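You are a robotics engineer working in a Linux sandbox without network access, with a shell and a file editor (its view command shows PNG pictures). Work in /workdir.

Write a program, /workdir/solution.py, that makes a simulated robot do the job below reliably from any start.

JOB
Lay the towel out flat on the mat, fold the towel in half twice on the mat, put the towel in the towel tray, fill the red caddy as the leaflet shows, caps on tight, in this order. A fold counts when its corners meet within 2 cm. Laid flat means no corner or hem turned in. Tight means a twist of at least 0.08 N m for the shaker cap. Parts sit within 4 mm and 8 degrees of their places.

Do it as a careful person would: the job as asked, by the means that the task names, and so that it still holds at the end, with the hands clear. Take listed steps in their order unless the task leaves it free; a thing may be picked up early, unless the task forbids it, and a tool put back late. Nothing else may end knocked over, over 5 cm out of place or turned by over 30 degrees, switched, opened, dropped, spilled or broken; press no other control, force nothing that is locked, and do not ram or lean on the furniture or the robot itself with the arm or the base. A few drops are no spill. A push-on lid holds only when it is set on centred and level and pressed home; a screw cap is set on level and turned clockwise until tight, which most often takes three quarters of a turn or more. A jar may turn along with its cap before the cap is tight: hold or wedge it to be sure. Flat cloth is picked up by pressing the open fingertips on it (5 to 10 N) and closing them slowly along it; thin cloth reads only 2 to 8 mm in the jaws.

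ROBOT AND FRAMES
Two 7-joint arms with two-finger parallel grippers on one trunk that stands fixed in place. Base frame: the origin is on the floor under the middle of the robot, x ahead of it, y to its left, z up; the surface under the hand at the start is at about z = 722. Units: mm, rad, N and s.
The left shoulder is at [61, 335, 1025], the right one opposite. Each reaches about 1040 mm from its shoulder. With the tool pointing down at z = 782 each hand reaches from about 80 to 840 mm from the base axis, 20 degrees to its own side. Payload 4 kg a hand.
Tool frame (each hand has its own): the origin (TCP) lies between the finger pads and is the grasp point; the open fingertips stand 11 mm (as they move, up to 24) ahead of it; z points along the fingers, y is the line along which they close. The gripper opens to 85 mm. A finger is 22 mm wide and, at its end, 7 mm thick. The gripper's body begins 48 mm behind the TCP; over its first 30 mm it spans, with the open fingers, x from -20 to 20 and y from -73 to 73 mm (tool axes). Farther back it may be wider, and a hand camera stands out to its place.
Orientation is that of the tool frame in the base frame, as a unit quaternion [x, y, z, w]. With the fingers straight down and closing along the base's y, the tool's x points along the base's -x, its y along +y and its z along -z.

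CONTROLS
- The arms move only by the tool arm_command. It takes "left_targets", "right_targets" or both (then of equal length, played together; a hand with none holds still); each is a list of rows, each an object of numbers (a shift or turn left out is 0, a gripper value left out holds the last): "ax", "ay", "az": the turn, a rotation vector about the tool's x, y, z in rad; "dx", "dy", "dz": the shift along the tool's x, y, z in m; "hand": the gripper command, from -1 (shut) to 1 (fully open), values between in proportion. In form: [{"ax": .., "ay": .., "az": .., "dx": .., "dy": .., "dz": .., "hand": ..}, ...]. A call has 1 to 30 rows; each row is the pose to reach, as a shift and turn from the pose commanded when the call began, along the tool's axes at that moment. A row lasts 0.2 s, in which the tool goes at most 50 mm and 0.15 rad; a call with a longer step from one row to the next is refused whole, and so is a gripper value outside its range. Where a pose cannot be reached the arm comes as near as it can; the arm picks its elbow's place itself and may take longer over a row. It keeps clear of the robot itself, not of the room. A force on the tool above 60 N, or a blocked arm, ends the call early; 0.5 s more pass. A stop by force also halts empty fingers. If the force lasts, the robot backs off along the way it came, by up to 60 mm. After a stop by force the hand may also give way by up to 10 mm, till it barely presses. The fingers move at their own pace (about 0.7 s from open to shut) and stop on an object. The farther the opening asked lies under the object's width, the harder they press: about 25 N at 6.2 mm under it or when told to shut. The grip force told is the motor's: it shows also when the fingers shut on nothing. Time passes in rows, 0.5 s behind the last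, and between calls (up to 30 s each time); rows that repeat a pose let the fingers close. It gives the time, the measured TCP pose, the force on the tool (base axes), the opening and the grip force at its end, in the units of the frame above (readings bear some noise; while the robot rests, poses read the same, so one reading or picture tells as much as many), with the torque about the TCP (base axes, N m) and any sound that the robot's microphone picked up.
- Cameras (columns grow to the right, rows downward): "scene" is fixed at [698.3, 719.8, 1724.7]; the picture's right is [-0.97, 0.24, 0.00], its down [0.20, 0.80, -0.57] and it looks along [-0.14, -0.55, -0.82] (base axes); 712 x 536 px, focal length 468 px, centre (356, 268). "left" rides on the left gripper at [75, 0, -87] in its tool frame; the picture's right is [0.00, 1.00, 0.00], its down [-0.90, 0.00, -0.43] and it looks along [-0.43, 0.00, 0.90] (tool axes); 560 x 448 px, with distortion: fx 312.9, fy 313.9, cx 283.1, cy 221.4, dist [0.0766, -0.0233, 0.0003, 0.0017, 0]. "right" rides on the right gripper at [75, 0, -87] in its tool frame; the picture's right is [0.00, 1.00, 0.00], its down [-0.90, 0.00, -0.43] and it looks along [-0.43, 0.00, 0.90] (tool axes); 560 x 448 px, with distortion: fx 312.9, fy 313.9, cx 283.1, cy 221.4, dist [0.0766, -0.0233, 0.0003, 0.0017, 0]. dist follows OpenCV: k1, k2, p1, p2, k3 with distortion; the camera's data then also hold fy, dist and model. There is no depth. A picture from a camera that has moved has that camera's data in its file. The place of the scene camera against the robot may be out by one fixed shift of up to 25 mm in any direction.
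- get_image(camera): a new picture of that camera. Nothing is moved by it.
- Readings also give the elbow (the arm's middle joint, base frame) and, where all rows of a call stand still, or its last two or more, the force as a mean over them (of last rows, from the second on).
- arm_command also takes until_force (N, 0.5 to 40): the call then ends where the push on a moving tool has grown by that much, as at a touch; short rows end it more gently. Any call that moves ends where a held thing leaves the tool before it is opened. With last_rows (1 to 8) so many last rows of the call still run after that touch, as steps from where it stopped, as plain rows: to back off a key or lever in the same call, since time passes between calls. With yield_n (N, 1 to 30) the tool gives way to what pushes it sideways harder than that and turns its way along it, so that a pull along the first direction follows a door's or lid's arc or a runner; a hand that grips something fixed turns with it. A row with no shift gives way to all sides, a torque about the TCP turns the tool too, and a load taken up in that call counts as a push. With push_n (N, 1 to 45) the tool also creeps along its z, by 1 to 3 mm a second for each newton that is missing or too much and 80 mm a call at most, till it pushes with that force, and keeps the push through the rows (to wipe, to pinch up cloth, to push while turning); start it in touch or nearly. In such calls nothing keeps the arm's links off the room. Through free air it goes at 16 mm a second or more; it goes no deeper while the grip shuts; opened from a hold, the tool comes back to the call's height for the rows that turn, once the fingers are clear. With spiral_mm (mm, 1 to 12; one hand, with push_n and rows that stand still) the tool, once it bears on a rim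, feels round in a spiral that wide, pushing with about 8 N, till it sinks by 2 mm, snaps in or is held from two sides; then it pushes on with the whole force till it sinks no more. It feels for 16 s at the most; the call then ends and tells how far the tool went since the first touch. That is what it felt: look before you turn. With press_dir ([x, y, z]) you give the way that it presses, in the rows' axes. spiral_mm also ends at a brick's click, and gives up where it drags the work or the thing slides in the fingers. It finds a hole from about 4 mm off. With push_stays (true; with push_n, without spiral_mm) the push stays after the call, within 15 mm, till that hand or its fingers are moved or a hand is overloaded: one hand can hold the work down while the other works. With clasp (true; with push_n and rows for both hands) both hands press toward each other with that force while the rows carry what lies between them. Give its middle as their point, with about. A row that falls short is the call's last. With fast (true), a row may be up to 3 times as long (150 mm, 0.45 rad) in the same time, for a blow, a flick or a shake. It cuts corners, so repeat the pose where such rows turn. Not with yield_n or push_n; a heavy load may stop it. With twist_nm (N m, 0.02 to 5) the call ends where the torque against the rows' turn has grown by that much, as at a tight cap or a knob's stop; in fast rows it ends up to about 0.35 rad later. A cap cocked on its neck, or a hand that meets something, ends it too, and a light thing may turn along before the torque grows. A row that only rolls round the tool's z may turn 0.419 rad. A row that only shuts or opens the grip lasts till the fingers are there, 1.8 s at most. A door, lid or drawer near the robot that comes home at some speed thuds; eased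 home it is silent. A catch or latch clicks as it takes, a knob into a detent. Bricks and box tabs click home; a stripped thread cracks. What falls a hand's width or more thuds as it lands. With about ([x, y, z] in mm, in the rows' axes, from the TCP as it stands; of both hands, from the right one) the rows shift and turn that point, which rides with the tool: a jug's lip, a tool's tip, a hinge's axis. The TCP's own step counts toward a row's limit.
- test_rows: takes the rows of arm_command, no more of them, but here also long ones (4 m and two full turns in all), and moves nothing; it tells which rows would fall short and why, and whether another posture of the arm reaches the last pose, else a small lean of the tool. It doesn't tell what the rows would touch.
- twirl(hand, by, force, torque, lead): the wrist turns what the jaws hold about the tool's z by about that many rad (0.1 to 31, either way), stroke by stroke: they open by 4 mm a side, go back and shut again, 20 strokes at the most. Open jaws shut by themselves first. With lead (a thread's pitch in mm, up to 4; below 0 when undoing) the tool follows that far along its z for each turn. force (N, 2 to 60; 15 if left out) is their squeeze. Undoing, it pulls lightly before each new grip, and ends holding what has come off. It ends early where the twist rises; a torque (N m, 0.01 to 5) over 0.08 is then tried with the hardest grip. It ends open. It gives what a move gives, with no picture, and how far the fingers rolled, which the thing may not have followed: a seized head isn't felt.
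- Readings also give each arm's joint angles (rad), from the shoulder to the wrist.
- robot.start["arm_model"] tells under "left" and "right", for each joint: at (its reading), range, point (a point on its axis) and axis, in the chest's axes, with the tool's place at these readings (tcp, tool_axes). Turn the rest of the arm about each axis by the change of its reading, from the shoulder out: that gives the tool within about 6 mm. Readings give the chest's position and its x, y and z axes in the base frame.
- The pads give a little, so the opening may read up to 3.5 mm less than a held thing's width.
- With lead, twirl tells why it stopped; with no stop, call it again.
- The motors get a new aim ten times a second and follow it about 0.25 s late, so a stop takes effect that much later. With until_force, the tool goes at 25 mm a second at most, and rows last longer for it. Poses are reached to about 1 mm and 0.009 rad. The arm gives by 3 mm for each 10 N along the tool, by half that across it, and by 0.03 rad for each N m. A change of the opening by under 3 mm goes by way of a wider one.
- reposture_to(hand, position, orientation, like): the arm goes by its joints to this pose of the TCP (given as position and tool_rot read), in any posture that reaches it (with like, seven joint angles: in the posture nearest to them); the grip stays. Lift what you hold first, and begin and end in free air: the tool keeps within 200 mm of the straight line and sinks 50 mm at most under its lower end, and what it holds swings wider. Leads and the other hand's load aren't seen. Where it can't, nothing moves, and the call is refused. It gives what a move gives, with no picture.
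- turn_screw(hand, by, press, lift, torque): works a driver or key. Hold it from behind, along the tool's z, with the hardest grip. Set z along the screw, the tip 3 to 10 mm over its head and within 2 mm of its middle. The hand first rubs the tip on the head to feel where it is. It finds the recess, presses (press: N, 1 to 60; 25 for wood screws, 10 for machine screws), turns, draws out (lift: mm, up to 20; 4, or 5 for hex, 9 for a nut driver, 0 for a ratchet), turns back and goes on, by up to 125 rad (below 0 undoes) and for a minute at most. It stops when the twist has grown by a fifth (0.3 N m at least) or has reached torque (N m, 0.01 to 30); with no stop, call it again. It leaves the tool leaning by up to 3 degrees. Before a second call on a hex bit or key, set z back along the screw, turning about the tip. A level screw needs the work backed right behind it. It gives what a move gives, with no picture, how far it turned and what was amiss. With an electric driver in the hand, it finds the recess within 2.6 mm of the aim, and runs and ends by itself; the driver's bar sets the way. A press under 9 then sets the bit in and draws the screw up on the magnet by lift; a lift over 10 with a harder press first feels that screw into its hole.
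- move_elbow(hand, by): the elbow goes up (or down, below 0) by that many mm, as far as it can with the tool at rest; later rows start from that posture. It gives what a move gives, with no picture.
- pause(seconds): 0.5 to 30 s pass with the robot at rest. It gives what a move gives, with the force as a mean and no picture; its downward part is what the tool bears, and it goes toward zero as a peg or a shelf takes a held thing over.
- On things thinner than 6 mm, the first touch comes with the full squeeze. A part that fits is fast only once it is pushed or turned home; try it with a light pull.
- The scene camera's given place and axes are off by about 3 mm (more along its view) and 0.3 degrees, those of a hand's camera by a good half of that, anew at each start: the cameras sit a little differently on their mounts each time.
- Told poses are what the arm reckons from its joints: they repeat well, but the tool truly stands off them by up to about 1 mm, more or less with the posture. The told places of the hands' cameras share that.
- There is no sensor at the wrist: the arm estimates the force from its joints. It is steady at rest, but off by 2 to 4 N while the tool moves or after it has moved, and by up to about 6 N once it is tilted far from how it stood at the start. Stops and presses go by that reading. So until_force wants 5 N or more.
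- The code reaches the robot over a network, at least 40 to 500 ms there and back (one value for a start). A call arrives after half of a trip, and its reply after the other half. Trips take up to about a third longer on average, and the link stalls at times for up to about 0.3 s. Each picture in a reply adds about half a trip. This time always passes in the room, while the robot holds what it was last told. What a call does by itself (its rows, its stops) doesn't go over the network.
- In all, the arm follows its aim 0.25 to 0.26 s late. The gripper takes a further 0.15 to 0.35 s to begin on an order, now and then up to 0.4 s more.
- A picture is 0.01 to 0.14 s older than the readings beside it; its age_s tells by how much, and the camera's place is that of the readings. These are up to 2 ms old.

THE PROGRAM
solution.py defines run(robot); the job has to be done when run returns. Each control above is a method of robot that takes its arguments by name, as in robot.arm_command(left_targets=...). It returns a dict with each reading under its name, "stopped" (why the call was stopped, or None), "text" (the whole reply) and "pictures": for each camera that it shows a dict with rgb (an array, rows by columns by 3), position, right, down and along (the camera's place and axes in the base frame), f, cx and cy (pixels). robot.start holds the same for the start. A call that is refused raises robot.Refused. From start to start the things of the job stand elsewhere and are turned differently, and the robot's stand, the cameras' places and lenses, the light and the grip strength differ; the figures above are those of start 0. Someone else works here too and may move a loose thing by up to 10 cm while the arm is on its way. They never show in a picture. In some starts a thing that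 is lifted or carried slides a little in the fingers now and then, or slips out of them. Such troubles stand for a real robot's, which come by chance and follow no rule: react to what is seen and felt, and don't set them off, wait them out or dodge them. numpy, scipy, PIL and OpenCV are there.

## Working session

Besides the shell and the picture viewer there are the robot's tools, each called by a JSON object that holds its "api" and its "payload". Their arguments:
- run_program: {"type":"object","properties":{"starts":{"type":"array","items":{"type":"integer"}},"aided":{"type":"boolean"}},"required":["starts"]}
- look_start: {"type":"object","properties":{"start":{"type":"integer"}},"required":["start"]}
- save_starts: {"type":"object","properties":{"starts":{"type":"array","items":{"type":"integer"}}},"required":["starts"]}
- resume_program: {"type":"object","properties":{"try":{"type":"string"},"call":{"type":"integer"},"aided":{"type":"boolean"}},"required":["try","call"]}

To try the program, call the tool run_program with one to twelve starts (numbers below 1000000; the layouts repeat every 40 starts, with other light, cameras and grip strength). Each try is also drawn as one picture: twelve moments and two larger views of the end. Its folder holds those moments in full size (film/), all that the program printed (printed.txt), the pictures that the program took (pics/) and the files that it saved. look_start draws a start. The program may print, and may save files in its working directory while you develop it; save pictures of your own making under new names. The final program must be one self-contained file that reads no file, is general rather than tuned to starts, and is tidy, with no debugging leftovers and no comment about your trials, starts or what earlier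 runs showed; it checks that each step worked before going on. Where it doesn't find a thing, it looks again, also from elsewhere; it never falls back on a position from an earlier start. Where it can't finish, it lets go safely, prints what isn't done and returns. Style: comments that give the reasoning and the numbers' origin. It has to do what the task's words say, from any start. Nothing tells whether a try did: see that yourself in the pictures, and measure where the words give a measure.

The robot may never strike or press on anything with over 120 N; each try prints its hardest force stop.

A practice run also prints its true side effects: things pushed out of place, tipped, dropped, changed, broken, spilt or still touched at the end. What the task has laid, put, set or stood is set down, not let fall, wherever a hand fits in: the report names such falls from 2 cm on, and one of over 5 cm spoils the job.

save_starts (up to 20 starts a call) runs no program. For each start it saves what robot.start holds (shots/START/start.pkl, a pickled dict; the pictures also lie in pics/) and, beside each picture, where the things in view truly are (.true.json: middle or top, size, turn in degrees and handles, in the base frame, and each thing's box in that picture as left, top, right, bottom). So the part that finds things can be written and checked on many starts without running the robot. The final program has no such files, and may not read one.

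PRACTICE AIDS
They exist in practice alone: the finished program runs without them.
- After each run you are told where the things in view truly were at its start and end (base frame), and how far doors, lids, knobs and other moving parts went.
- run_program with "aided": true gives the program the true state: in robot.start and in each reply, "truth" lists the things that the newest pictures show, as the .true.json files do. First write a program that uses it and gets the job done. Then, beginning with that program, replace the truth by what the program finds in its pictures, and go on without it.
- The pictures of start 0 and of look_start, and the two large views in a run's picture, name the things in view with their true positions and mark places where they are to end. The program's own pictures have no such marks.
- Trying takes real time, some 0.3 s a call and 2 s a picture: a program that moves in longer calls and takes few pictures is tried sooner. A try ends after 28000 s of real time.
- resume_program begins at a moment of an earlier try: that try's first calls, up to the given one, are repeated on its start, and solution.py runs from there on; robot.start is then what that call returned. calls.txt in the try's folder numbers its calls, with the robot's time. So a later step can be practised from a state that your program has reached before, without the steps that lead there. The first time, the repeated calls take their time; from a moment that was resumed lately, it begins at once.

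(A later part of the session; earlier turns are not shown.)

```bash
cd /workdir; cat src/d_towel.py
```

```text
class Outline:
    """The towel's border as one picture shows it, anticlockwise with a point every 2 mm."""

    def __init__(self, view, near=None, z=MAT_Z + 2.0):
        lines = [view.on_plane(c, z)[:, :2] for c in contours_of(yellowness(view.rgb), 300.0)]
        # The roll of hazard tape is yellow too, but covers less than half of this area.
        lines = [line for line in lines if abs(area_of(line)) > 6000.0
                 and (near is None or np.linalg.norm(line - near, axis=1).min() < 300.0)]
        if not lines:
            raise Setback("the towel isn't in view")
        self.points = resampled(lines[0], 2.0)
        self.cut = view.hidden(view.project(np.c_[self.points, np.full(len(self.points), z)]))
        self.area = area_of(self.points)
        self.middle = self.points.mean(0)

    def depth(self, xy):
        """How far a place lies inside the border; below 0 outside."""
        return cv2.pointPolygonTest(self.points.astype(np.float32), (float(xy[0]), float(xy[1])), True)

    def tips(self):
        return [i for i in tips_of(self.points, 12, 2.25) if not self.cut[i]]

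    def stretch(self, index, first, last):
        """The points from `first` to `last` mm along the border from point `index`; below 0 goes backward."""
        steps = np.arange(first, last, 2.0 * np.sign(last)) / 2.0
        return self.points[(index + steps.astype(int)) % len(self.points)]

    def marks(self):
        """Indices of the points farthest out toward the corners of the smallest enclosing rectangle."""
        along = np.radians(cv2.minAreaRect(self.points.astype(np.float32))[2])
        return [int(np.argmax(self.points @ heading(along + np.pi / 4 + k * np.pi / 2))) for k in range(4)]

    def quad(self):
        """The corners at which the lines along the four sides cross."""
        count, lines = len(self.points), []
        for a, b in zip(self.marks, np.roll(self.marks, -1)):
            lines.append(fit_line(self.points[np.arange(a + 6, a + max((b - a) % count - 6, 12)) % count]))
        return np.array([crossing(lines[k - 1], lines[k]) for k in range(4)])

    def side(self, way, corners=None):
        """The two corners, anticlockwise, of the side that faces `way`."""
        corners = self.quad if corners is None else corners
        return max(zip(corners, np.roll(corners, -1, 0)), key=lambda ends: -left_of(unit(ends[1] - ends[0])) @ way)

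    def size(self):
        """The lengths of the two sides along x and of the two along y."""
        return [[norm(np.subtract(*self.side(way * sign))) for sign in (1.0, -1.0)] for way in (LEFT, AHEAD)]

    def flaw(self, way):
        """The widest gap between the quad and the border on the half that faces `way`. A corner or a
        hem that is turned in leaves one. A tip that stands up only looks blunt, and counts as a small gap."""
        frame = resampled(np.repeat(self.quad, 3, 0), 3.0)
        frame = np.vstack([frame, self.quad])
        frame = frame[(frame - self.middle) @ way > 0.0]
        gap = float(np.linalg.norm(frame[:, None] - self.points, axis=2).min(1).max())
        for mark in self.marks:
            tip, before, after = self.points[(mark + np.array([0, -7, 7])) % len(self.points)]
            if (tip - self.middle) @ way > 0.0 and unit(before - tip) @ unit(after - tip) < np.cos(np.radians(118.0)):
                gap = max(gap, FLAT_LIMIT + 1.0)
        return gap

    def mismatch(self, way, depth, width):
        """How far the corners of a towel that is folded toward `way` lie apart at the most. Folded
        truly it is `depth` deep and `width` wide. A layer that reaches further does so at the other's
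        cost, so that counts twice."""
        a, b = self.side(way)
        along = unit(b - a)
        across, deep = (self.points - (a + b) / 2) @ along, (self.points - a) @ left_of(along)
        sideways = max(np.ptp(across[deep > 0.7 * depth]) - width, 0.0) if deep.max() > 0.8 * depth else depth
        return max(float(np.hypot(2.0 * (deep[across * sign > 0.25 * width].max(initial=0.0) - depth), sideways))
                   for sign in (1.0, -1.0))


def inward(hand, lean):
    """Fingers swung toward the other arm and a little ahead, the camera outside and below."""
    way = -SIDE[hand] * 1.3
    return tool(way + np.pi, heading(way) * lean)


# A pinch: the jaws' opening, the push on the cloth, and the rows in which that push builds up first.
Pinch = collections.namedtuple("Pinch", "opening push wait")
CORNER_PINCH = Pinch(50.0, 7.0, 2)      # at this light push a narrower one raises no ridge
HEAP_PINCH = Pinch(60.0, 7.0, 2)        # wider, since the fingers may land on a wave
ONE_LAYER_PINCH = Pinch(44.0, 15.0, 7)  # narrow and hard, so that one sharp ridge rises and not two
TWO_LAYER_PINCH = Pinch(63.0, 9.0, 2)   # wide and light at first, so that the lower layer slides along


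class Cloth:
    """What the hands do with cloth, wherever it lies."""

    def __init__(self, arms):
        self.arms = arms

    def tip(self, hand):
        pos, rot = self.arms.pose(hand)
        return pos + rot[:, 2] * FINGERTIP

    def holds(self, hand):
        return 0.6 < self.arms.width(hand) < 25.0       # empty jaws read up to 0.4 mm, a single layer about 1.5

    def check_hold(self, hands):
        for hand in hands:
            if not self.holds(hand):
                raise Setback("the %s hand doesn't hold the towel" % hand)

    def holding(self, hand, tip, yaw, lean=(0.0, 0.0), way=None, room=0.0):
        """The pose with the fingertips' lower edge at `tip`; they are 22 mm wide. The fingers lean further
        along `way` (else away from the shoulder) as far as the reach demands, also `room` mm back along them."""
        kin = self.arms.kin[hand]
        way = unit((tip - kin.shoulder)[:2]) if way is None else way
        for more in sorted(np.arange(-1.3, 1.31, 0.05), key=abs):
            rot = tool(yaw, lean + way * more)
            pos = tip + UP * 11.0 * abs(rot[2, 0]) - rot[:, 2] * FINGERTIP
            if all(kin.reaches(pos - rot[:, 2] * back, rot) for back in (0.0, room)):
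                return pos, rot
        raise Setback("the %s hand can't reach the towel at %s" % (hand, np.round(tip)))

    def pinching(self, hand, xy, yaw, splay=0.0, z=MAT_Z):
        """The pose for a pinch. The fingers lean only about the line they close along, so that both
        tips meet the mat."""
        return self.holding(hand, at(xy, z + 2.0), yaw, heading(yaw) * splay, heading(yaw), 60.0)

    def pinch(self, poses, how, shifts=None):
        """Presses open fingertips on the cloth and shuts them slowly. shifts: how a hand moves per mm
        that a finger closes."""
        arms, opening = self.arms, how.opening
        widths = np.r_[[opening] * how.wait, np.linspace(opening, 0.0, 6), 0.0, 0.0]
        arms.travel({h: (p - r[:, 2] * 55.0, r) for h, (p, r) in poses.items()}, {h: opening for h in poses})
        if not arms.move_both({h: (p + UP * 10.0, r) for h, (p, r) in poses.items()}, step=5.0, until_force=14.0):
            raise Setback("the fingers met something hard above the towel")
        arms.move_both(poses, step=5.0)
        shifts = shifts or {h: np.zeros(2) for h in poses}
        arms.play({h: [(at(p[:2] + shifts[h] * (opening - w) / 2, arms.pos(h)[2]), r) for w in widths]
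                   for h, (p, r) in poses.items()}, {h: widths for h in poses}, push_n=how.push)
        # Pressed fingertips can stick on the cloth some mm short of the ridge. Eased, they slide up to it.
        arms.play({h: [arms.pose(h)] * 4 for h in poses}, {h: 0.0 for h in poses}, push_n=2.0)
        self.check_hold(poses)

    def scoop(self, hand, xy, inside, yaw, band, gap, drop, push):
        """Takes all layers at the edge point xy. The inner finger pins them `band` mm inside. The outer one
        starts `gap` mm outside, stays `drop` mm lower so that it slides on the mat, and pushes them up."""
        arms, opening = self.arms, band + gap

        def pose(width):
            tip = at(xy + inside * (band - width / 2), MAT_Z + 2.0 + drop / 2)
            return self.holding(hand, tip, yaw, inside * min(drop / (width + 7.0), 0.18), heading(yaw), 60.0)
        pos, rot = pose(opening)
        arms.travel({hand: (pos + UP * 50.0, rot)}, {hand: opening})
        arms.move(hand, pos + UP * 7.0, step=8.0)
        arms.move(hand, pos, step=4.0)
        widths, z = np.r_[opening, opening, opening, np.linspace(opening, 0.0, 8), 0.0, 0.0], arms.pos(hand)[2]
        arms.play({hand: [(at(p, z), r) for p, r in map(pose, widths)]}, {hand: widths}, push_n=push)
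        self.check_hold([hand])

    def scoop_edge(self, near, far, yaws, leans, *how):
        """Both hands take the ends of the edge that faces the tray, one behind the other. The near
        hand goes first and then leans out of the other's way."""
        along = unit(far - near)
        for hand, xy, yaw, lean in zip(HANDS, (near + along * 17.0, far - along * 20.0), yaws, leans):
            self.scoop(hand, xy, left_of(along), angle_of(along) + yaw, *how)
            self.sweep([{hand: self.holding(hand, self.tip(hand) + UP * 7.0, angle_of(along) + yaw, lean)}])

    def unpinch(self, shifts, slack):
        """The corner pinch backward: pressing on, the fingers spread the gathered cloth again and draw it
        `slack` mm further."""
        arms, opening = self.arms, CORNER_PINCH.opening + 4.0
        widths = np.r_[0.0, 0.0, 0.0, np.linspace(0.0, opening, 6), opening, opening]
        arms.play({h: [(arms.pos(h) + at(shift, 0.0) * w * (0.5 + slack / opening), arms.pose(h)[1]) for w in widths]
                   for h, shift in shifts.items()}, {h: widths for h in shifts}, push_n=5.0)

    def rise(self, hands, by):
        """Up, and back toward the shoulder where an outstretched arm has no room to go straight up."""
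        arms, goals = self.arms, {}
        for hand in hands:
            pos, rot = arms.pose(hand)
            back = at(unit((arms.kin[hand].shoulder - pos)[:2]), 0.0)
            ends = [pos + UP * by + back * d for d in (0.0, 15.0, 30.0, 60.0, 90.0)]
            goals[hand] = (next((p for p in ends if arms.kin[hand].reaches(p, rot)), ends[-1]), rot)
        arms.move_both(goals)

    def sweep(self, stations, step=35.0):
        """The hands through stations (each a pose per hand) without a halt, in step, holding the towel."""
        arms, paths = self.arms, {h: [] for h in stations[0]}
        for station in stations:
            starts = {h: path[-1] if path else arms.pose(h) for h, path in paths.items()}
            rows = max(len(arms.line(h, *station[h], step, starts[h])) for h in paths)
            for h in paths:
                paths[h] += arms.line(h, *station[h], step, starts[h], rows)
        if not arms.play(paths) and any(norm(arms.pos(h) - path[-1][0]) > 8.0 for h, path in paths.items()):
            raise Setback("the arms stopped short with the towel")
        self.check_hold(paths)

    def edge_carrier(self, way, leans):
        """A function that gives both hands' poses for a place of the held edge's middle and a height. The
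        edge is turned square to `way` by the given share. leans(z): how each hand's fingers lean there."""
        half = (self.tip("left") - self.tip("right"))[:2] / 2
        spin = wrap(angle_of(left_of(way)) - angle_of(half), np.pi)
        yaws = {h: yaw_and_lean(self.arms.pose(h)[1])[0] for h in HANDS}

        def station(xy, z, share=1.0):
            spun = turn(UP * spin * share)[:2, :2]
            return {h: self.holding(h, at(xy + spun @ half * SIDE[h], MAT_Z + z), yaws[h] + spin * share, lean)
                    for h, lean in zip(HANDS, leans(z))}
        return station

    def between_tips(self):
        return (self.tip("left") + self.tip("right"))[:2] / 2

    def lay_down(self, end, way, hang):
        """Lifts the held ridge till the towel hangs `hang` mm long, lays it down traveling along `way`, and
        lets go with the middle between the fingertips at `end`."""
        splays = [yaw_and_lean(self.arms.pose(h)[1])[1] for h in HANDS]
        # The hands creep 2 mm toward each other as they pinch, and a slack ridge would sag.
        out = at(unit((self.tip("left") - self.tip("right"))[:2]), 0.0) * 2.0
        self.sweep([{h: (self.arms.pos(h) + out * SIDE[h] + UP * 30.0, self.arms.pose(h)[1]) for h in HANDS}], 15.0)

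        def leans(z):
            # Round a bend each layer falls about 3 mm per rad behind the next, and stays so once the hems lie
            # on each other. With the fingers trailing, the bend at their tips undoes the one at the mat.
            # Low down, the gripper's body allows only 0.75 rad of that.
            trail = np.interp(z, (45.0, hang - 35.0, hang + 22.0, hang + 35.0), (0.75, 1.15, 1.15, 0.0))
            return [splay - way * trail for splay in splays]
        # The way is 75 mm longer than the towel and begins shallow: that draws the hems out behind,
        # where they would else curl under.
        centre, station, first = self.between_tips(), self.edge_carrier(way, leans), end - way * (hang + 75.0)
        self.sweep([station(centre, hang + 35.0, 0.0)], 30.0)
        self.sweep([station((centre + first) / 2, hang + 29.0, 0.5), station(first, hang + 22.0)], 30.0)
        self.sweep([station(first + way * 5.0, hang + 12.0), station(first + way * 90.0, hang - 35.0),
                    station(end - way * 58.0, 45.0), station(end - way * 30.0, 16.0)], 25.0)
        self.sweep([station(end - way * 19.0, 10.0), station(end - way * 8.0, 6.0), station(end, 6.0)], 8.0)
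        # The lower fingers slide out from under the ridge.
        path = [station(end + way * on, z)
                for on, z in ((2, 8), (5, 11), (8, 14), (20, 17), (34, 21), (48, 26), (60, 43))]
        self.arms.play({h: [poses[h] for poses in path] for h in HANDS}, {h: (9.0, 18.0, 27.0) for h in HANDS})
        self.rise(HANDS, 80.0)

    def release(self, way, opening):
        """Opens while going on along `way`, so that the rear finger stays put and pushes no layer back."""
        arms, widths = self.arms, np.linspace(0.0, opening, 5)
        arms.play({h: [(arms.pos(h) + at(way * w / 2, w / 10), arms.pose(h)[1]) for w in widths] for h in HANDS},
                  {h: widths for h in HANDS})
        self.rise(HANDS, 90.0)


class Towel(Cloth):
    """Spreads, folds and stows the towel with both hands."""

    def __init__(self, arms, mat):
        super().__init__(arms)
        self.mat = mat
        # Parts may stand on the mat's left, so the towel's lane runs along the mat's right edge.
        self.lane = mat[1] - MAT_SIZE[1] / 2 + TOWEL[1] / 2 + 20.0
        # Nearer than this the hands would crowd the trunk.
        self.near = max(mat[0] - MAT_SIZE[0] / 2 + 15.0, 317.0)
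        self.place = vec(self.near + TOWEL[0] / 2, self.lane)   # the flat towel's middle
        self.hub = vec(590.0, self.lane)    # where both arms reach high and low
< truncated lines 261-363 >
...)})
        self.check_hold(["left"])

    def lowest_point(self, views):
        """The towel's point that is lowest as seen from the line between the cameras: all pictures
        show that same point, so its place is sharp."""
        origin = views[0].origin
        level = at(unit(self.hub - origin[:2]), 0.0)

        def elevation(points):
            return (points[:, 2] - origin[2]) / ((points - origin) @ level)
        points = carve(views, grid(at(self.hub - 150.0, HANG_Z - 540.0), at(self.hub + 150.0, HANG_Z - 100.0), 4.0))
        if len(points) < 200:
            raise Setback("the hanging towel isn't in view")
        # Specks that hang free of the towel aren't part of it.
        cells = np.round((points - points.min(0)) / 4.0).astype(int)
        solid = np.zeros(cells.max(0) + 1, bool)
        solid[tuple(cells.T)] = True
        labels = ndimage.label(ndimage.binary_dilation(solid), np.ones((3, 3, 3)))[0][tuple(cells.T)]
        points = points[labels == np.argmax(np.bincount(labels))]
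        rough = points[np.argmin(elevation(points))]
        points = np.vstack([rough, carve(views, grid(rough - 21.0, rough + 21.0, 1.5))])
        return np.median(points[elevation(points) < elevation(points).min() + 0.008], axis=0)

    def lowest_corner(self, taker, guess):
        """Three pictures from side by side, with the camera a little under the corner."""
        arms, rot = self.arms, inward(taker, 1.5)
        camera_z = guess - 12.0
        for _ in range(3):
            views = []
            for side in (0.0, -70.0, 70.0):
                pos = at(self.hub, camera_z + 69.0) - rot[:, 2] * 190.0 + rot[:, 1] * side
                arms.travel({taker: (pos, rot)}, {taker: FULL_OPEN})
                views.append(arms.look(taker))
            try:
                tip = self.lowest_point(views)
            except Setback:     # a towel that is still folded hangs short
                camera_z, tip = min(camera_z + 130.0, HANG_Z - 150.0), None
                continue
            if -30.0 < tip[2] - camera_z < 45.0:
                break
            camera_z = max(tip[2] - (20.0 if tip[2] > camera_z else 40.0), 900.0)
        if tip is None:
            raise Setback("the hanging towel isn't in view")
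        return tip

    def take_lowest_corner(self, taker, guess):
        arms, rot = self.arms, inward(taker, 1.5)
        for attempt in range(3):
            tip = self.lowest_corner(taker, guess)
            guess = tip[2]
            goal = tip + UP * (15.0 + 3.0 * attempt) + rot[:, 2] * 3.0
            arms.play({taker: arms.route(taker, [(goal - rot[:, 2] * 100.0, rot), (goal, rot)], 30.0)})
            arms.grip(taker, 0.0)
            if self.holds(taker):
                return
            arms.move(taker, goal - rot[:, 2] * 100.0, grip=FULL_OPEN)
        raise Setback("the fingers missed the towel's lowest corner")

    def find_diagonal(self):
        """Hand over hand to the lowest corner, till the hands hold opposite corners. Those are 500 mm
        apart and the long edge is only 400, so the taut length tells. Returns a width just short of it."""
        arms, holder, guess = self.arms, "left", HANG_Z - 335.0

        def level(width):
            return {h: (at(self.hub + vec(-40.0, SIDE[h] * width / 2), 1220.0), inward(h, 0.8)) for h in HANDS}
        for handover in range(7):
            taker = OTHER[holder]
            self.take_lowest_corner(taker, guess)
            apart = norm(arms.pos("left") - arms.pos("right"))
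            # Level first, so that an end which is let go doesn't fall over the other hand.
            arms.move_both(level(max(apart - 15.0, 160.0)))
            # The first grip is a pinch beside the rim, which would leave its corner bunched.
            if handover and apart > 365.0 and all(self.holds(h) for h in HANDS):
                arms.move_both(level(520.0), step=7.0, until_force=6.0)
                width = norm(arms.pos("left") - arms.pos("right")) - 7.0
                if all(self.holds(h) for h in HANDS) and width > 440.0:
                    return width
            if not self.holds(taker):
                taker, holder = holder, taker
            arms.move_both(level(max(0.6 * apart, 160.0)))
            arms.grip(holder, 60.0)
            arms.travel({holder: (at(self.hub + vec(-60.0, SIDE[holder] * 280.0), 1120.0), inward(holder, 1.2)),
                         taker: (at(self.hub, HANG_Z), inward(taker, 1.2))})
            holder, guess = taker, HANG_Z - 418.0
            self.check_hold([holder])
        raise Setback("the hands didn't get to opposite corners")

    def corner_grasp(self, hand, tip, along, inside, yaw):
        """A pinch beside a corner, closing along the edge, with the camera toward about `yaw`. The inner
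        finger stays put while the outer one gathers the corner, so the edge between the hands isn't strained."""
        xy = tip + (along + inside) * CORNER_INSET + along * (CORNER_PINCH.opening / 2 - 4.0)
        yaw += wrap(angle_of(left_of(along)) - yaw, np.pi)
        # One behind the other, the near hand leans to pass under the far arm.
        return self.pinching(hand, xy, yaw, 0.4 if hand == "left" and yaw < -0.8 else 0.0)

    def change_to_edge(self, width):
        """Held by its diagonal, the towel hangs as two triangles. Their tips are drawn out on the
        mat, and the right hand changes to the one that shares a short edge with the left hand's corner."""
        arms = self.arms
        y, x = self.lane - 20.0, max(self.mat[0] - 200.0, 380.0)

        def held(x, left, right):
            return {h: (vec(x, y + SIDE[h] * width / 2, z), inward(h, 0.5)) for h, z in zip(HANDS, (left, right))}
        self.sweep([held(x + 250.0, 1000.0, 1000.0)], 45.0)
        self.sweep([held(x + 215.0, 945.0, 945.0), held(x + 60.0, 850.0, 830.0), held(x, 840.0, 795.0)], 30.0)
        arms.grip("right", 50.0)
        self.rise(["right"], 130.0)
        # In a 295 x 395 mm towel that corner lies 177 mm along the diagonal and 236 mm off it.
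        expected = vec(x + 160.0, y + width / 2 - 165.0)
        arms.travel({"right": arms.look_pose("right", at(expected, MAT_Z), 300.0, 0.5)}, {"right": FULL_OPEN})
        outline = Outline(arms.look("right"), expected)
        tips = [i for i in outline.tips() if norm(outline.points[i] - expected) < 110.0]
        if not tips:
            raise Setback("the towel's third corner isn't in view")
        index = max(tips, key=lambda i: outline.points[i] @ vec(0.85, 0.5))
        along = fit_line(outline.stretch(index, 10.0, 70.0))[1]
        self.pinch({"right": self.corner_grasp("right", outline.points[index], along, left_of(along), 0.7)},
                   CORNER_PINCH, {"right": along})
        arms.move("right", (arms.pos("right") + arms.pos("left")) / 2 + vec(40.0, -70.0, 60.0))

    # Laying it flat.

    def draw_flat(self, way, width, first=False):
        """Hangs the towel by the held edge and draws it over the mat along `way`: the held edge leads, and
        the drag straightens the rest. At the first pass the left hand has its corner by the very tip,
        taken in the air, and only lets go."""
        arms = self.arms
        hang, across, yaw = (TOWEL[0], LEFT, 0.0) if way[0] else (TOWEL[1], -AHEAD, -np.pi / 2)
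        # Behind each other, the near hand leans to pass under the far arm.
        aloft = {"left": vec(0.3, 0.0 if way[0] else -0.5), "right": vec(0.3 if way[0] else 0.0, 0.0)}
        pinched, drag = (["right"], 0.0) if first else (HANDS, 60.0)
        end = self.place + LEFT * 20.0 * first + way * (hang / 2 - CORNER_INSET)
        # Where the towel is hung: clear of the trunk, and within both arms' reach.
        hung = (np.clip(end[0] - way[0] * 400.0, 380.0, 620.0) - end[0]) * way[0] if way[0] else -hang / 2

        def held(along, z, width, leans=None):
            return {h: self.holding(h, at(end + way * along + across * SIDE[h] * width / 2, MAT_Z + z), yaw,
                                    leans[h] if leans else aloft[h] * (z > 100.0 or not way[0]),
                                    heading(yaw) if h in pinched and z < 100.0 else None) for h in HANDS}
        self.sweep([held(hung, 0.63 * hang, width - 12.0), held(hung, hang + 35.0, width - 4.0)], 45.0)
        # A taut edge lets the towel hang without pleats.
        arms.move_both(held(hung, hang + 35.0, 262.0 if first else width + 35.0), step=4.0, until_force=6.0)
        width = norm(self.tip("left") - self.tip("right")) - 5.0
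        leans = {h: yaw_and_lean(rot)[1] for h, (_, rot) in held(0.0, 3.0, width + 60.0).items()}
        start = -hang - (60.0 if way[0] else 40.0)
        self.sweep([held(start, hang + 5.0, width)], 30.0)
        # The hem first brushes the mat, which turns it back. Coming down steeply it would curl under.
        self.sweep([held(start + 8.0, hang - 12.0, width), held(start + 50.0, hang - 38.0, width),
                    held(start + 110.0, hang - 115.0, width),
                    held(-drag - 70.0, 55.0, width, leans), held(-drag, 26.0, width, leans)], 30.0)
        # Landing inward lays the tips that stick out of the pinches outward.
        self.sweep([held(-drag, 13.0, width - 10.0, leans), held(-drag, 3.0, width - 24.0, leans)], 8.0)
        if first:
            arms.grip("left", 50.0)
        self.unpinch({h: across * SIDE[h] for h in pinched}, 15.0)
        if drag:    # the pressed fingertips draw out what has turned under at the held edge
            arms.play({h: arms.line(h, arms.pos(h) + at(way * drag, 0.0), step=20.0) for h in HANDS}, push_n=5.0)
        self.rise(HANDS, 110.0)

    def take_edge(self, outline, way):
        """Pinches both corners of the edge that faces `way`. Of a long edge, the left hand takes the near one."""
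        right, left = sorted(outline.side(way, outline.points[outline.marks]), key=lambda p: p @ (LEFT - AHEAD))
        if norm(left - right) < TOWEL[1] - 40.0:    # any nearer, and the hands would meet
            raise Setback("the towel's edge is turned in too far")
        along = unit(left - right)
        inside = left_of(along) * -np.sign(left_of(along) @ way)
        yaw = 0.0 if way[0] else -np.pi / 2
        self.pinch({"right": self.corner_grasp("right", right, along, inside, yaw),
                    "left": self.corner_grasp("left", left, -along, inside, yaw)},
                   CORNER_PINCH, {"right": along, "left": -along})
        self.rise(HANDS, 120.0)

    def lay_flat(self):
        """From the hanging heap to a flat towel; returns its outline."""
        self.change_to_edge(self.find_diagonal())
        self.draw_flat(AHEAD, 194.0, first=True)    # the short edge less what the two grips have gathered
        return self.smooth()

    def smooth(self):
        """Further passes till the towel is flat. What hangs free comes out clean, so each pass holds an edge
        that is clean already. A corner that hanging hasn't freed is caught in itself, and is taken in hand."""
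        end, before, crosswise = 1.0, {1.0: 0.0, -1.0: 0.0}, False
        for passes_left in range(6, -1, -1):
            outline = self.survey(self.place, 480.0)
            (lengths, widths), flaws = outline.size(), {e: outline.flaw(AHEAD * e) for e in (1.0, -1.0)}
            full_size = min(lengths) > TOWEL[0] - 9.0 and max(abs(w - TOWEL[1]) for w in widths) < 9.0
            if full_size and max(flaws.values()) < FLAT_LIMIT:
                return outline
            narrow = min(widths) < TOWEL[1] - 30.0 or outline.area < 0.8 * np.prod(TOWEL)
            if not passes_left or (narrow and crosswise) or lengths[1] < TOWEL[0] - 30.0:
                raise Setback("the towel doesn't lie flat")
            # The twist in the left hand's first grip often leaves the whole left edge turned over.
            crosswise = narrow
            if not crosswise:
                caught = flaws[-end] > FLAT_LIMIT and abs(flaws[-end] - before[-end]) < 4.0
                end, before = -end if caught else min(flaws, key=lambda e: flaws[e] + 6.0 * (e == end)), flaws
            way = -LEFT if crosswise else AHEAD * end
            self.take_edge(outline, way)
            self.draw_flat(way, norm(self.tip("left") - self.tip("right")) - 2.0)

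    # Folding.

    def fold(self, outline, how, inset, splay, way, end):
        """The hands pinch the ends of the fold line, `inset` mm inside the border, and it rises as a ridge.
        Lifted by that, the two halves hang side by side and their corners meet by themselves. They are laid
        down along `way`, with the fold at `end`."""
        length, across = (TOWEL[0], LEFT) if way[0] else (TOWEL[1], -AHEAD)
        ends = {h: np.mean(outline.side(across * SIDE[h]), 0) for h in HANDS}
        out = {h: unit(ends[h] - ends[OTHER[h]]) for h in HANDS}
        self.pinch({h: self.pinching(h, ends[h] - out[h] * inset, angle_of(out[h]), splay) for h in HANDS}, how)
        # The halves hang 4.5 mm longer than what was outside the open jaws, since the fingertips slide a little.
        self.lay_down(end, way, (length - how.opening) / 2 + 4.5)

    def fold_first(self, flat):
        """Halves the length, with the fold on the far side. Returns the outline."""
        middle = vec(FOLD_X, self.lane - 5.0)
        self.fold(flat, ONE_LAYER_PINCH, 18.0, 0.0, AHEAD, middle + AHEAD * 80.0)
        return self.survey(middle, 380.0)

    def fold_second(self, once):
        """Halves the width, with the fold facing the tray. The hands work one behind the other, splayed to
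        keep clear of each other. Returns the outline."""
        end = vec(once.middle[0], self.lane)
        self.fold(once, TWO_LAYER_PINCH, 22.0, -0.18, -LEFT, end)
        return self.survey(end + LEFT * 45.0, 330.0)

    # Into the tray.

    def stow(self, folded, tray):
        """Draws the towel by its fold, where all layers are joined, over the tray's rim like a sledge. It
        stays nearly level all the way, so its layers hardly slide. Returns its outline in the tray."""
        way, band = -left_of(heading(tray[1])), 26.0
        # The tray is 75 mm longer than the folded towel, which takes the part that is nearest to it.
        centre = tray[0] + left_of(way) * np.clip(folded.middle[0] - tray[0][0], -18.0, 18.0)
        leans = (vec(0.2, -0.6), vec(-0.15, 0.0))
        self.scoop_edge(*folded.side(-LEFT), (np.pi, 0.0), leans, band, 14.0, 8.0, 8.0)
        station = self.edge_carrier(way, lambda z: leans)
        # The rim stands 105 mm before the middle and 24 mm high; the fingertips pass 26 mm above it.
        self.sweep([station(self.between_tips() + way * 25.0, 25.0, 0.3), station(centre - way * 190.0, 35.0),
                    station(centre - way * 135.0, 50.0), station(centre - way * 80.0, 50.0),
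                    station(centre + way * 5.0, 42.0), station(centre + way * (80.0 - band), 12.0)], 20.0)
        self.release(way, 30.0)
        return self.survey(centre, 330.0, "right", TRAY_FLOOR + 4.0)
```

```bash
cd /workdir; cat src/z_run.py; cat /tmp/n.py
```

```text
class Job:
    """The steps in their order, each checked before the next."""

    def __init__(self, arms):
        self.arms = arms
        self.mat = self.locate_mat()
        self.towel, self.kit = Towel(arms, self.mat), Kit(arms, self.mat)
        self.tray = None        # its middle and the heading of its long side
        self.near = self.mat + (150.0, 130.0)   # where to look for the towel first
        self.room_made = False
        self.stowed = False

    def locate_mat(self):
        arms, views = self.arms, []
        for x in (420.0, 720.0, 570.0):
            arms.travel({h: arms.look_pose(h, vec(x, y, MAT_Z), 540.0, 0.0) for h, y in zip(HANDS, (330.0, -170.0))})
            views += [arms.look(h) for h in HANDS]
            mat = find_mat(views) if len(views) > 2 else None
            if mat is not None:
                return mat
        raise Setback("the mat isn't in view")

    def locate_tray(self):
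        """The tray stands on the mat's right. It is looked for anew each time, since it may be moved."""
        arms = self.arms
        near = self.tray[0] if self.tray else self.mat + (-90.0, -395.0)
        for shift, distance in (((0.0, 0.0), 520.0), ((60.0, -60.0), 600.0), ((-40.0, 30.0), 600.0)):
            arms.travel({"right": arms.look_pose("right", at(near + shift, TRAY_TOP), distance, 0.0, 135.0),
                         "left": self.towel.park("left")}, BOTH_OPEN)
            tray = find_tray(arms.look("right"), near + shift + (30.0, -20.0))
            if tray:
                self.tray = tray
                return
        raise Setback("the towel tray isn't in view")

    def in_tray(self, points):
        return np.all(np.abs((points - self.tray[0]) @ turn(UP * self.tray[1])[:2, :2]) < TRAY_SIZE / 2, -1)

    def lift_towel(self):
        """Takes the towel up from wherever it lies, once the parts are out of its way. Where it hides or
        touches a part, it is first moved to the near end of the lane."""
        towel, kit = self.towel, self.kit
        for attempts_left in (2, 1, 0):
            outline = towel.find(self.near)
            if not self.room_made:
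                self.room_made = kit.clear(outline) or not attempts_left
                outline = towel.find(outline.middle)
            rim = rim_of(*self.tray, count=30).reshape(-1, 2)
            towel.lift_heap(outline, np.vstack([kit.obstacles(), np.c_[rim, np.full(len(rim), TRAY_TOP)]]),
                            TRAY_FLOOR if self.in_tray(outline.middle) else MAT_Z)
            self.near = towel.place
            if self.room_made:
                return
            towel.let_go()
            self.arms.travel({"right": towel.park("right")})
            kit.scan()

    def fold_and_stow(self):
        """One go from the towel as it lies to the towel in the tray."""
        towel = self.towel
        self.lift_towel()
        once = towel.fold_first(towel.lay_flat())
        # What the first fold is off adds to the second, so it gets only half of the allowance.
        if once.mismatch(AHEAD, *ONCE_FOLDED) > FOLD_LIMIT / 2:
            raise Setback("the corners of the first fold don't meet")
        twice = towel.fold_second(once)
        if twice.mismatch(-LEFT, *TWICE_FOLDED) > FOLD_LIMIT:
            raise Setback("the corners of the second fold don't meet")
        self.locate_tray()
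        self.near = self.tray[0]
        stowed = towel.stow(twice, self.tray)
        self.locate_tray()
        if not self.in_tray(stowed.points).all():
            raise Setback("the towel isn't wholly in the tray")
        if stowed.mismatch(-left_of(heading(self.tray[1])), *TWICE_FOLDED) > FOLD_LIMIT:
            raise Setback("the towel's layers have shifted on the way into the tray")

    def do_towel(self):
        """Cloth doesn't always fall the same way, so a go that ends badly is begun again."""
        for _ in range(GOES):
            try:
                self.fold_and_stow()
                self.stowed = True
                return
            except Setback as setback:
                print(setback)
            self.free_hands()

    def free_hands(self):
        """Whatever a hand holds is set down, and both hands go up and aside. A move that is cut short
        mostly succeeds from where it has ended."""
        for _ in range(3):
            try:
                if self.kit.held:
                    self.kit.recover()
                self.towel.let_go()
                return
            except Setback as setback:
                print(setback)

    def work(self):
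        self.locate_tray()
        self.arms.travel({"right": self.towel.park("right")})
        self.kit.scan()
        if not self.kit.calibrate():
            self.kit.scan()
            self.kit.calibrate()
        self.do_towel()
        self.arms.travel({"right": self.towel.park("right")})
        self.kit.fill()

    def undone(self):
        return ["the towel isn't folded in its tray"] * (not self.stowed) + self.kit.undone()


def run(robot):
    try:
        job = Job(Arms(robot))
    except Setback as setback:
        print("Nothing is done:", setback)
        return
    try:
        job.work()
    except Setback as setback:
        print(setback)
    job.free_hands()
    print("Not done: " + "; ".join(job.undone()) if job.undone() else "The job is done.")
import sys;sys.path.insert(0,'/workdir/dev')
from lib import *
def feats(o,way=-LEFT):
    a,b=o.side(way); along=unit(b-a)
    across,deep=(o.points-(a+b)/2)@along,(o.points-a)@left_of(along)
    near=deep[across<-50].max(); far=deep[across>50].max(); side=np.ptp(across[deep>104])-200
    # notch: bounding corner of the near hem corner to the outline
    m=(across<-50)&(deep>104); c=vec(across[m].min(),deep[m].max()); P=np.c_[across,deep][m]
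    t1=P[np.argmax(P@vec(-1,0.3))]; t2=P[np.argmax(P@vec(-0.3,1))]
    return R0([near,far,side,norm(t1-t2),np.linalg.norm(P-c,axis=1).min()])
rows=[]
for r in runs('130')+runs('121'):
    try: D=json.load(open(f'runs/{r}/outl.json'))
    except Exception: continue
    seen=set()
    for d in D:
        if d['distance']!=330: continue
        o=Outline.__new__(Outline); o.points=np.array(d['points']); o.middle=o.points.mean(0); o.area=area_of(o.points)
        C=np.array(d['own']); S=max(norm(a-b) for a in C for b in C); tray=C[:,1].mean()<-150
        if S<45: rows.append((int(tray),round(S),round(o.mismatch(-LEFT,148,200)),feats(o),r[:3],R0(C[d['order']][:,1]-C[:,1].max())))
T={'323':18,'345':18,'358':27,'326':16,'349':9}
for r in runs('135'):
    if r[9:] in T:
        o=Outline(load(before(r,'^R STOWED',2)[0]),z=728.0); rows.append((1,T[r[9:]],round(o.mismatch(-LEFT,148,200)),feats(o),'135',''))
for x in sorted(rows): print(*x)
print()
for r in runs('135'):
    L=open(f'runs/{r}/log.txt').read().split('\n'); fs=pics(r); tot=sum(l.startswith('  pic') for l in L); fs=fs[-tot:]; k=-1; stage=0
    for l in L:
        if l.startswith('  pic'): k+=1
        if l.startswith('R FLAT'): stage=0
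        if re.match(r'R m\d',l):
            stage+=1
            if stage>=2: print(r[9:],'T'*(stage==3),l[2:],feats(Outline(load(fs[k if stage==2 else k-1]),z=724 if stage==2 else 728)),end='; ')
```

```bash
cd /workdir; sed -n 1,75p src/a_base.py; sed -n 258,365p src/d_towel.py
```

```text
"""Folds the towel, puts it in its tray and fills the spill kit caddy.

Everything is found in the pictures of the hands' cameras. Lengths are in mm, angles in rad and
forces in N; places are in the base frame.

The towel: parts that stand in its way are set aside. It is hung by one lowest corner after another
till the hands hold a short edge, and drawn over the mat till its outline is the full rectangle.
Each fold is made by pinching both ends of the fold line, lifting it and laying the towel down
again. The folded towel is then drawn into the tray. The outline is measured after each of these
steps, and a go that misses a limit is begun again.

The caddy: its pose and the parts' poses come from fitting their shapes to the pictures. Each part is
lowered by touch and then checked by eye. The shaker cap is screwed on and the dust cap pressed on.
"""
import collections
import copy
import functools
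import itertools

import numpy as np
import cv2
from scipy import ndimage
from scipy.optimize import least_squares
from scipy.spatial.transform import Rotation

HANDS = ("left", "right")
OTHER = {"left": "right", "right": "left"}
SIDE = {"left": 1.0, "right": -1.0}
UP = np.array([0.0, 0.0, 1.0])
AHEAD, LEFT = np.array([1.0, 0.0]), np.array([0.0, 1.0])
DOWN = np.diag([-1.0, 1.0, -1.0])   # fingers down, closing along y, camera toward the robot
MAT_Z = 722.0                       # the working surface, from the robot's description
TABLE_Z = 720.0                     # the mat is 2 mm thick
FULL_OPEN = 85.0
BOTH_OPEN = {hand: FULL_OPEN for hand in HANDS}
FINGERTIP = 24.0                    # how far the half-shut fingertips stand ahead of the TCP

# Sizes in mm, measured with the hands' cameras.
MAT_SIZE = np.array([540.0, 520.0])
TRAY_SIZE = np.array([280.0, 210.0])   # along the middle of its rim
TRAY_FLOOR, TRAY_TOP = 724.0, 746.0
TOWEL = (395.0, 295.0)
ONCE_FOLDED, TWICE_FOLDED = (199.0, 296.0), (148.0, 200.0)     # from the fold to the hems, and along the fold

FOLD_LIMIT = 20.0                   # how near the corners have to meet, from the job
GOES = 25                           # at the towel; each takes some five minutes
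FLAT_LIMIT = 8.0                    # low waves draw a flat towel's border in by up to this much
CORNER_INSET = 13.0                 # a fingertip this far inside an edge lies wholly on the cloth
FOLD_X = 518.0                      # folding nearer, the hands crowd the trunk; farther, the arms meet
HANG_Z = 1430.0                     # hung from here by a corner, the towel leaves room for a hand below


class Setback(Exception):
    """A step didn't go as planned; the text says how. Whoever catches it looks again and starts over."""


def vec(*values):
    return np.array(values, float)


def norm(v):
    return float(np.linalg.norm(v))


def unit(v):
    return np.asarray(v, float) / max(norm(v), 1e-9)


def at(xy, z):
    return vec(xy[0], xy[1], z)


def heading(angle):
    return vec(np.cos(angle), np.sin(angle))

        self.near = max(mat[0] - MAT_SIZE[0] / 2 + 15.0, 317.0)
        self.place = vec(self.near + TOWEL[0] / 2, self.lane)   # the flat towel's middle
        self.hub = vec(590.0, self.lane)    # where both arms reach high and low
        self.tried = []

    def park(self, hand, beside=None):
        """A pose out of the other hand's way, which works in the lane or at the point `beside`."""
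        out = 0.0 if beside is None else np.clip(SIDE[hand] * (beside[1] - self.lane), 0.0, 260.0)
        return vec(430.0, self.lane + SIDE[hand] * (380.0 + out), 1080.0), tool(0.0)

    def survey(self, centre, distance, hand="left", z=MAT_Z + 2.0):
        """The whole outline from above."""
        arms = self.arms
        for _ in range(3):
            # From the side the left camera has the towel's length across its picture.
            yaw = 0.0 if hand == "right" else -np.pi / 2 if centre[1] < self.mat[1] else None
            arms.travel({hand: arms.look_pose(hand, at(centre, z), distance, yaw, 135.0),
                         OTHER[hand]: self.park(OTHER[hand], centre)}, BOTH_OPEN)
            outline = Outline(arms.look(hand), centre, z)
            if not outline.cut.any():
                break
            centre, distance = outline.middle, min(distance + 70.0, 640.0)
        return outline

    def find(self, near):
        """The towel's outline, looked for first where it should be and then all over the table."""
        for spot in (near, self.place, self.mat + (150.0, 130.0), self.mat + (-90.0, -330.0), self.mat + (0.0, 350.0)):
            try:
                return self.survey(spot, 430.0, z=MAT_Z + 13.0)
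            except Setback:
                continue
        raise Setback("the towel is nowhere on the table")

    def put_down(self):
        """Lowers what the hands hold onto the near part of the lane and lets go."""
        arms, spot = self.arms, vec(self.near + 150.0, self.lane - 20.0)
        holders = [h for h in HANDS if self.holds(h)]
        if holders and min(arms.pos(h)[2] for h in holders) < MAT_Z + 90.0:
            arms.grip(holders, 50.0)
            holders = []
        for hand in HANDS:
            if hand not in holders:
                if arms.pos(hand)[2] < 850.0:
                    self.rise([hand], 130.0)
                arms.travel({hand: self.park(hand, arms.pos(OTHER[hand]))}, {hand: FULL_OPEN})
        if holders:
            half = np.clip(norm(arms.pos("left") - arms.pos("right")) / 2 - 10.0, 80.0, 170.0) * (len(holders) - 1)
            for xy, z in ((spot + AHEAD * 110.0, max(arms.pos(holders[0])[2] - 280.0, 880.0)), (spot, MAT_Z + 45.0)):
                arms.travel({h: self.holding(h, at(xy + LEFT * SIDE[h] * half, z), *yaw_and_lean(inward(h, 0.5)))
                             for h in holders})
            arms.grip(holders, 60.0)
            self.rise(holders, 130.0)
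        return holders

    def shed(self, hand):
        """Cloth can catch in a gripper's linkage and then hangs on with the jaws open. Held high, it
        fills that hand's picture. The other hand pulls it off."""
        arms, other = self.arms, OTHER[hand]
        arms.travel({hand: (at(self.hub, HANG_Z - 60.0), inward(hand, 1.2)), other: self.park(other)}, BOTH_OPEN)
        if arms.look(hand).towel_mask.mean() < 0.04:
            return
        arms.travel({hand: (at(self.hub, HANG_Z), inward(hand, 1.2))})
        self.take_lowest_corner(other, HANG_Z - 400.0)
        for width, force in ((300.0, 30.0), (640.0, 22.0)):
            arms.move_both({h: (at(self.hub + vec(-40.0, SIDE[h] * width / 2), 1240.0), inward(h, 1.3)) for h in HANDS},
                           step=20.0, until_force=force)
        arms.travel({other: (at(self.hub, 1280.0), inward(other, 1.2)), hand: self.park(hand)})
        self.put_down()

    def let_go(self):
        """After a setback: the towel on the table and both hands free of it."""
        for hand in self.put_down():
            self.shed(hand)

    # From a heap to a towel held by a short edge.

    def lift_heap(self, outline, obstacles, floor=MAT_Z):
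        """The left hand takes the heap near its rim, since a towel hung by its rim has one clearly
        lowest corner. Places where it has missed before count as worse."""
        arms, shoulder = self.arms, self.arms.kin["left"].shoulder[:2]
        inner = [p + left_of(unit(q - p)) * 22.0 for p, q in zip(outline.points, np.roll(outline.points, -4, 0))]
        inner = [p for p in inner[::4] if outline.depth(p) > 19.0] or [outline.middle]

        def cost(xy):
            nearest = np.linalg.norm(obstacles[:, :2] - xy, axis=1).min(initial=1e3)
            return (norm(xy - shoulder) + 0.7 * abs(xy[1] - outline.middle[1]) + 3.0 * max(70.0 - nearest, 0.0)
                    + sum(200.0 for p in self.tried if norm(p - xy) < 45.0))
        for xy, aside in itertools.product(sorted(inner, key=cost), (0.0, 0.7, -0.7)):
            yaw = angle_of(xy - shoulder) + aside
            try:
                pos, rot = self.pinching("left", xy, yaw, z=floor)
            except Setback:
                continue
            if all(hand_clearance(pos - rot[:, 2] * back, rot, HEAP_PINCH.opening, obstacles) > 8.0
                   for back in (0.0, 40.0, 80.0)):
                break
        else:
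            raise Setback("the hand has no room at the towel")
        self.tried.append(xy)
        arms.travel({"left": (pos - rot[:, 2] * 130.0, rot)}, {"left": HEAP_PINCH.opening})
        self.pinch({"left": (pos, rot)}, HEAP_PINCH)
        # Up over the heap's middle, so that the towel peels off and sweeps over nothing beside it.
        middle = (xy + outline.middle) / 2
        self.sweep([{"left": self.holding("left", at(p, z), yaw)} for p, z in
                    ((xy, 830.0), (middle, 980.0), (0.75 * middle + 0.25 * self.hub, 1180.0))])
        arms.travel({"left": (at(self.hub, HANG_Z), inward("left", 1.2))})
        self.check_hold(["left"])
```

```bash
cd /workdir; nproc; python /tmp/n.py; cat dev/mw.sh; cat dev/w4.py
```

```text
2
0 9 7 [152, 149, 0, 2, 4] 130 [-7, 0, -8, -3]
0 10 8 [152, 150, 2, 2, 4] 130 [-9, -1, 0, -4]
0 11 7 [150, 152, -1, 4, 2] 130 [-11, 0, -4, -2]
0 12 11 [149, 143, 5, 4, 4] 121 [-10, 0, 0, 0]
0 12 16 [156, 142, 5, 11, 8] 130 [-10, -4, 0, -8]
0 13 13 [155, 151, 0, 13, 7] 121 [-12, -3, 0, -9]
0 13 16 [156, 146, 3, 8, 7] 130 [-13, 0, -7, -7]
0 16 18 [156, 146, 6, 8, 7] 130 [-15, -3, 0, -10]
0 17 25 [160, 152, 3, 19, 6] 130 [-15, -10, 0, -14]
0 18 10 [153, 152, 4, 11, 6] 121 [-17, 0, -3, -6]
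0 20 12 [150, 154, 4, 9, 5] 121 [-18, -1, 0, -3]
0 21 24 [159, 149, 5, 20, 13] 130 [-19, 0, -12, -17]
0 22 11 [152, 152, 8, 2, 6] 121 [-22, -1, 0, -4]
0 26 32 [164, 152, 1, 25, 16] 121 [-22, -15, 0, -17]
0 33 35 [165, 149, 10, 28, 18] 130 [-27, -19, 0, -17]
0 34 16 [153, 140, 3, 2, 6] 130 [-18, -1, 0, -17]
0 36 37 [162, 157, 23, 36, 15] 121 [-33, 0, -9, -10]
0 36 49 [172, 154, 8, 39, 22] 130 [-29, 0, -21, -27]
0 37 35 [162, 154, 21, 39, 18] 121 [-19, -6, 0, -20]
0 42 29 [162, 153, 10, 19, 15] 121 [-39, -15, 0, -13]
1 9 15 [155, 150, 3, 10, 6] 135 
1 11 9 [152, 151, 3, 4, 4] 130 [-10, -1, 0, -7]
1 11 12 [153, 145, 7, 14, 9] 130 [-5, 0, -2, -10]
1 12 17 [153, 140, 5, 10, 6] 121 [-11, 0, -2, -4]
1 13 15 [155, 145, 6, 4, 5] 130 [-8, 0, -2, -8]
1 14 10 [153, 152, 3, 4, 5] 130 [-6, -3, 0, -13]
1 14 16 [156, 153, 3, 9, 4] 130 [-14, 0, -3, -6]
1 16 16 [154, 152, 9, 2, 4] 135 
1 17 15 [155, 151, 3, 13, 8] 121 [-15, 0, 0, -8]
1 17 27 [161, 147, 5, 19, 9] 130 [-14, 0, -2, -14]
1 18 5 [148, 150, 3, 10, 6] 135 
1 18 8 [152, 147, 3, 10, 11] 135 
1 18 13 [154, 150, 0, 16, 8] 121 [-16, -2, 0, -11]
1 21 25 [159, 153, 11, 4, 6] 130 [-15, -1, 0, -12]
1 22 10 [151, 150, 9, 22, 7] 121 [-18, 0, 0, -3]
1 26 44 [169, 150, 8, 27, 18] 130 [-21, 0, -17, -21]
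1 27 14 [152, 152, 13, 27, 13] 135 
1 30 32 [164, 151, 7, 33, 14] 121 [-24, -5, 0, -17]
1 34 25 [160, 152, 10, 35, 20] 121 [-16, 0, -1, -27]
1 35 14 [150, 141, 3, 6, 5] 130 [-16, -1, 0, -16]

323  m25 [160, 145, 9, 22, 15]; 323  m21 [158, 143, 10, 20, 11]; 323  m19 [157, 146, 8, 15, 13]; 323 T m8 [152, 147, 3, 10, 11]; 326  m22 [158, 153, 1, 17, 7]; 326  m30 [162, 142, 6, 42, 27]; 326  m7 [150, 150, 3, 2, 4]; 326 T m16 [154, 152, 9, 2, 4]; 332  m56 [175, 162, 10, 38, 15]; 332  m16 [155, 142, 8, 14, 9]; 332 T m28 [158, 134, 4, 22, 14]; 334  m23 [156, 157, 13, 4, 5]; 334  m58 [176, 154, 4, 42, 23]; 334  m20 [158, 152, 2, 15, 6]; 334  m30 [162, 152, 5, 22, 11]; 340  m65 [181, 160, 4, 40, 22]; 340  m14 [155, 153, 5, 11, 5]; 340 T m29 [162, 153, 6, 10, 7]; 345  m6 [150, 152, 3, 2, 3]; 345 T m5 [148, 150, 3, 10, 6]; 349  m12 [155, 151, 2, 10, 7]; 349 T m15 [155, 150, 3, 10, 6]; 352  m23 [159, 154, 5, 15, 9]; 352  m38 [167, 150, 2, 22, 11]; 352  m35 [149, 166, 3, 15, 6]; 358  m6 [151, 151, 2, 6, 4]; 358 T m14 [152, 152, 13, 27, 13]; cd /workdir; a=$1; shift; { cat src/*.py dev/dbg.py; echo "AIDED=$a"; cat dev/wdbg.py "$@"; } > solution.py; python3 -m py_compile solution.py && echo built
_fs=Job.fold_and_stow
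def _fsw(self):
    global GOES
    if _time.time()-_T0>BUDGET: raise Setback('budget')
    _fs(self); log('R STOWED @%d'%(_time.time()-_T0))
Job.fold_and_stow=_fsw
_pi=Towel.pinch
def _pinch(self,poses,how,*a):
    _pi(self,poses,how,*a)
    if how.push>8: log('R w',[self.arms.width(h) for h in HANDS])
Towel.pinch=_pinch
```

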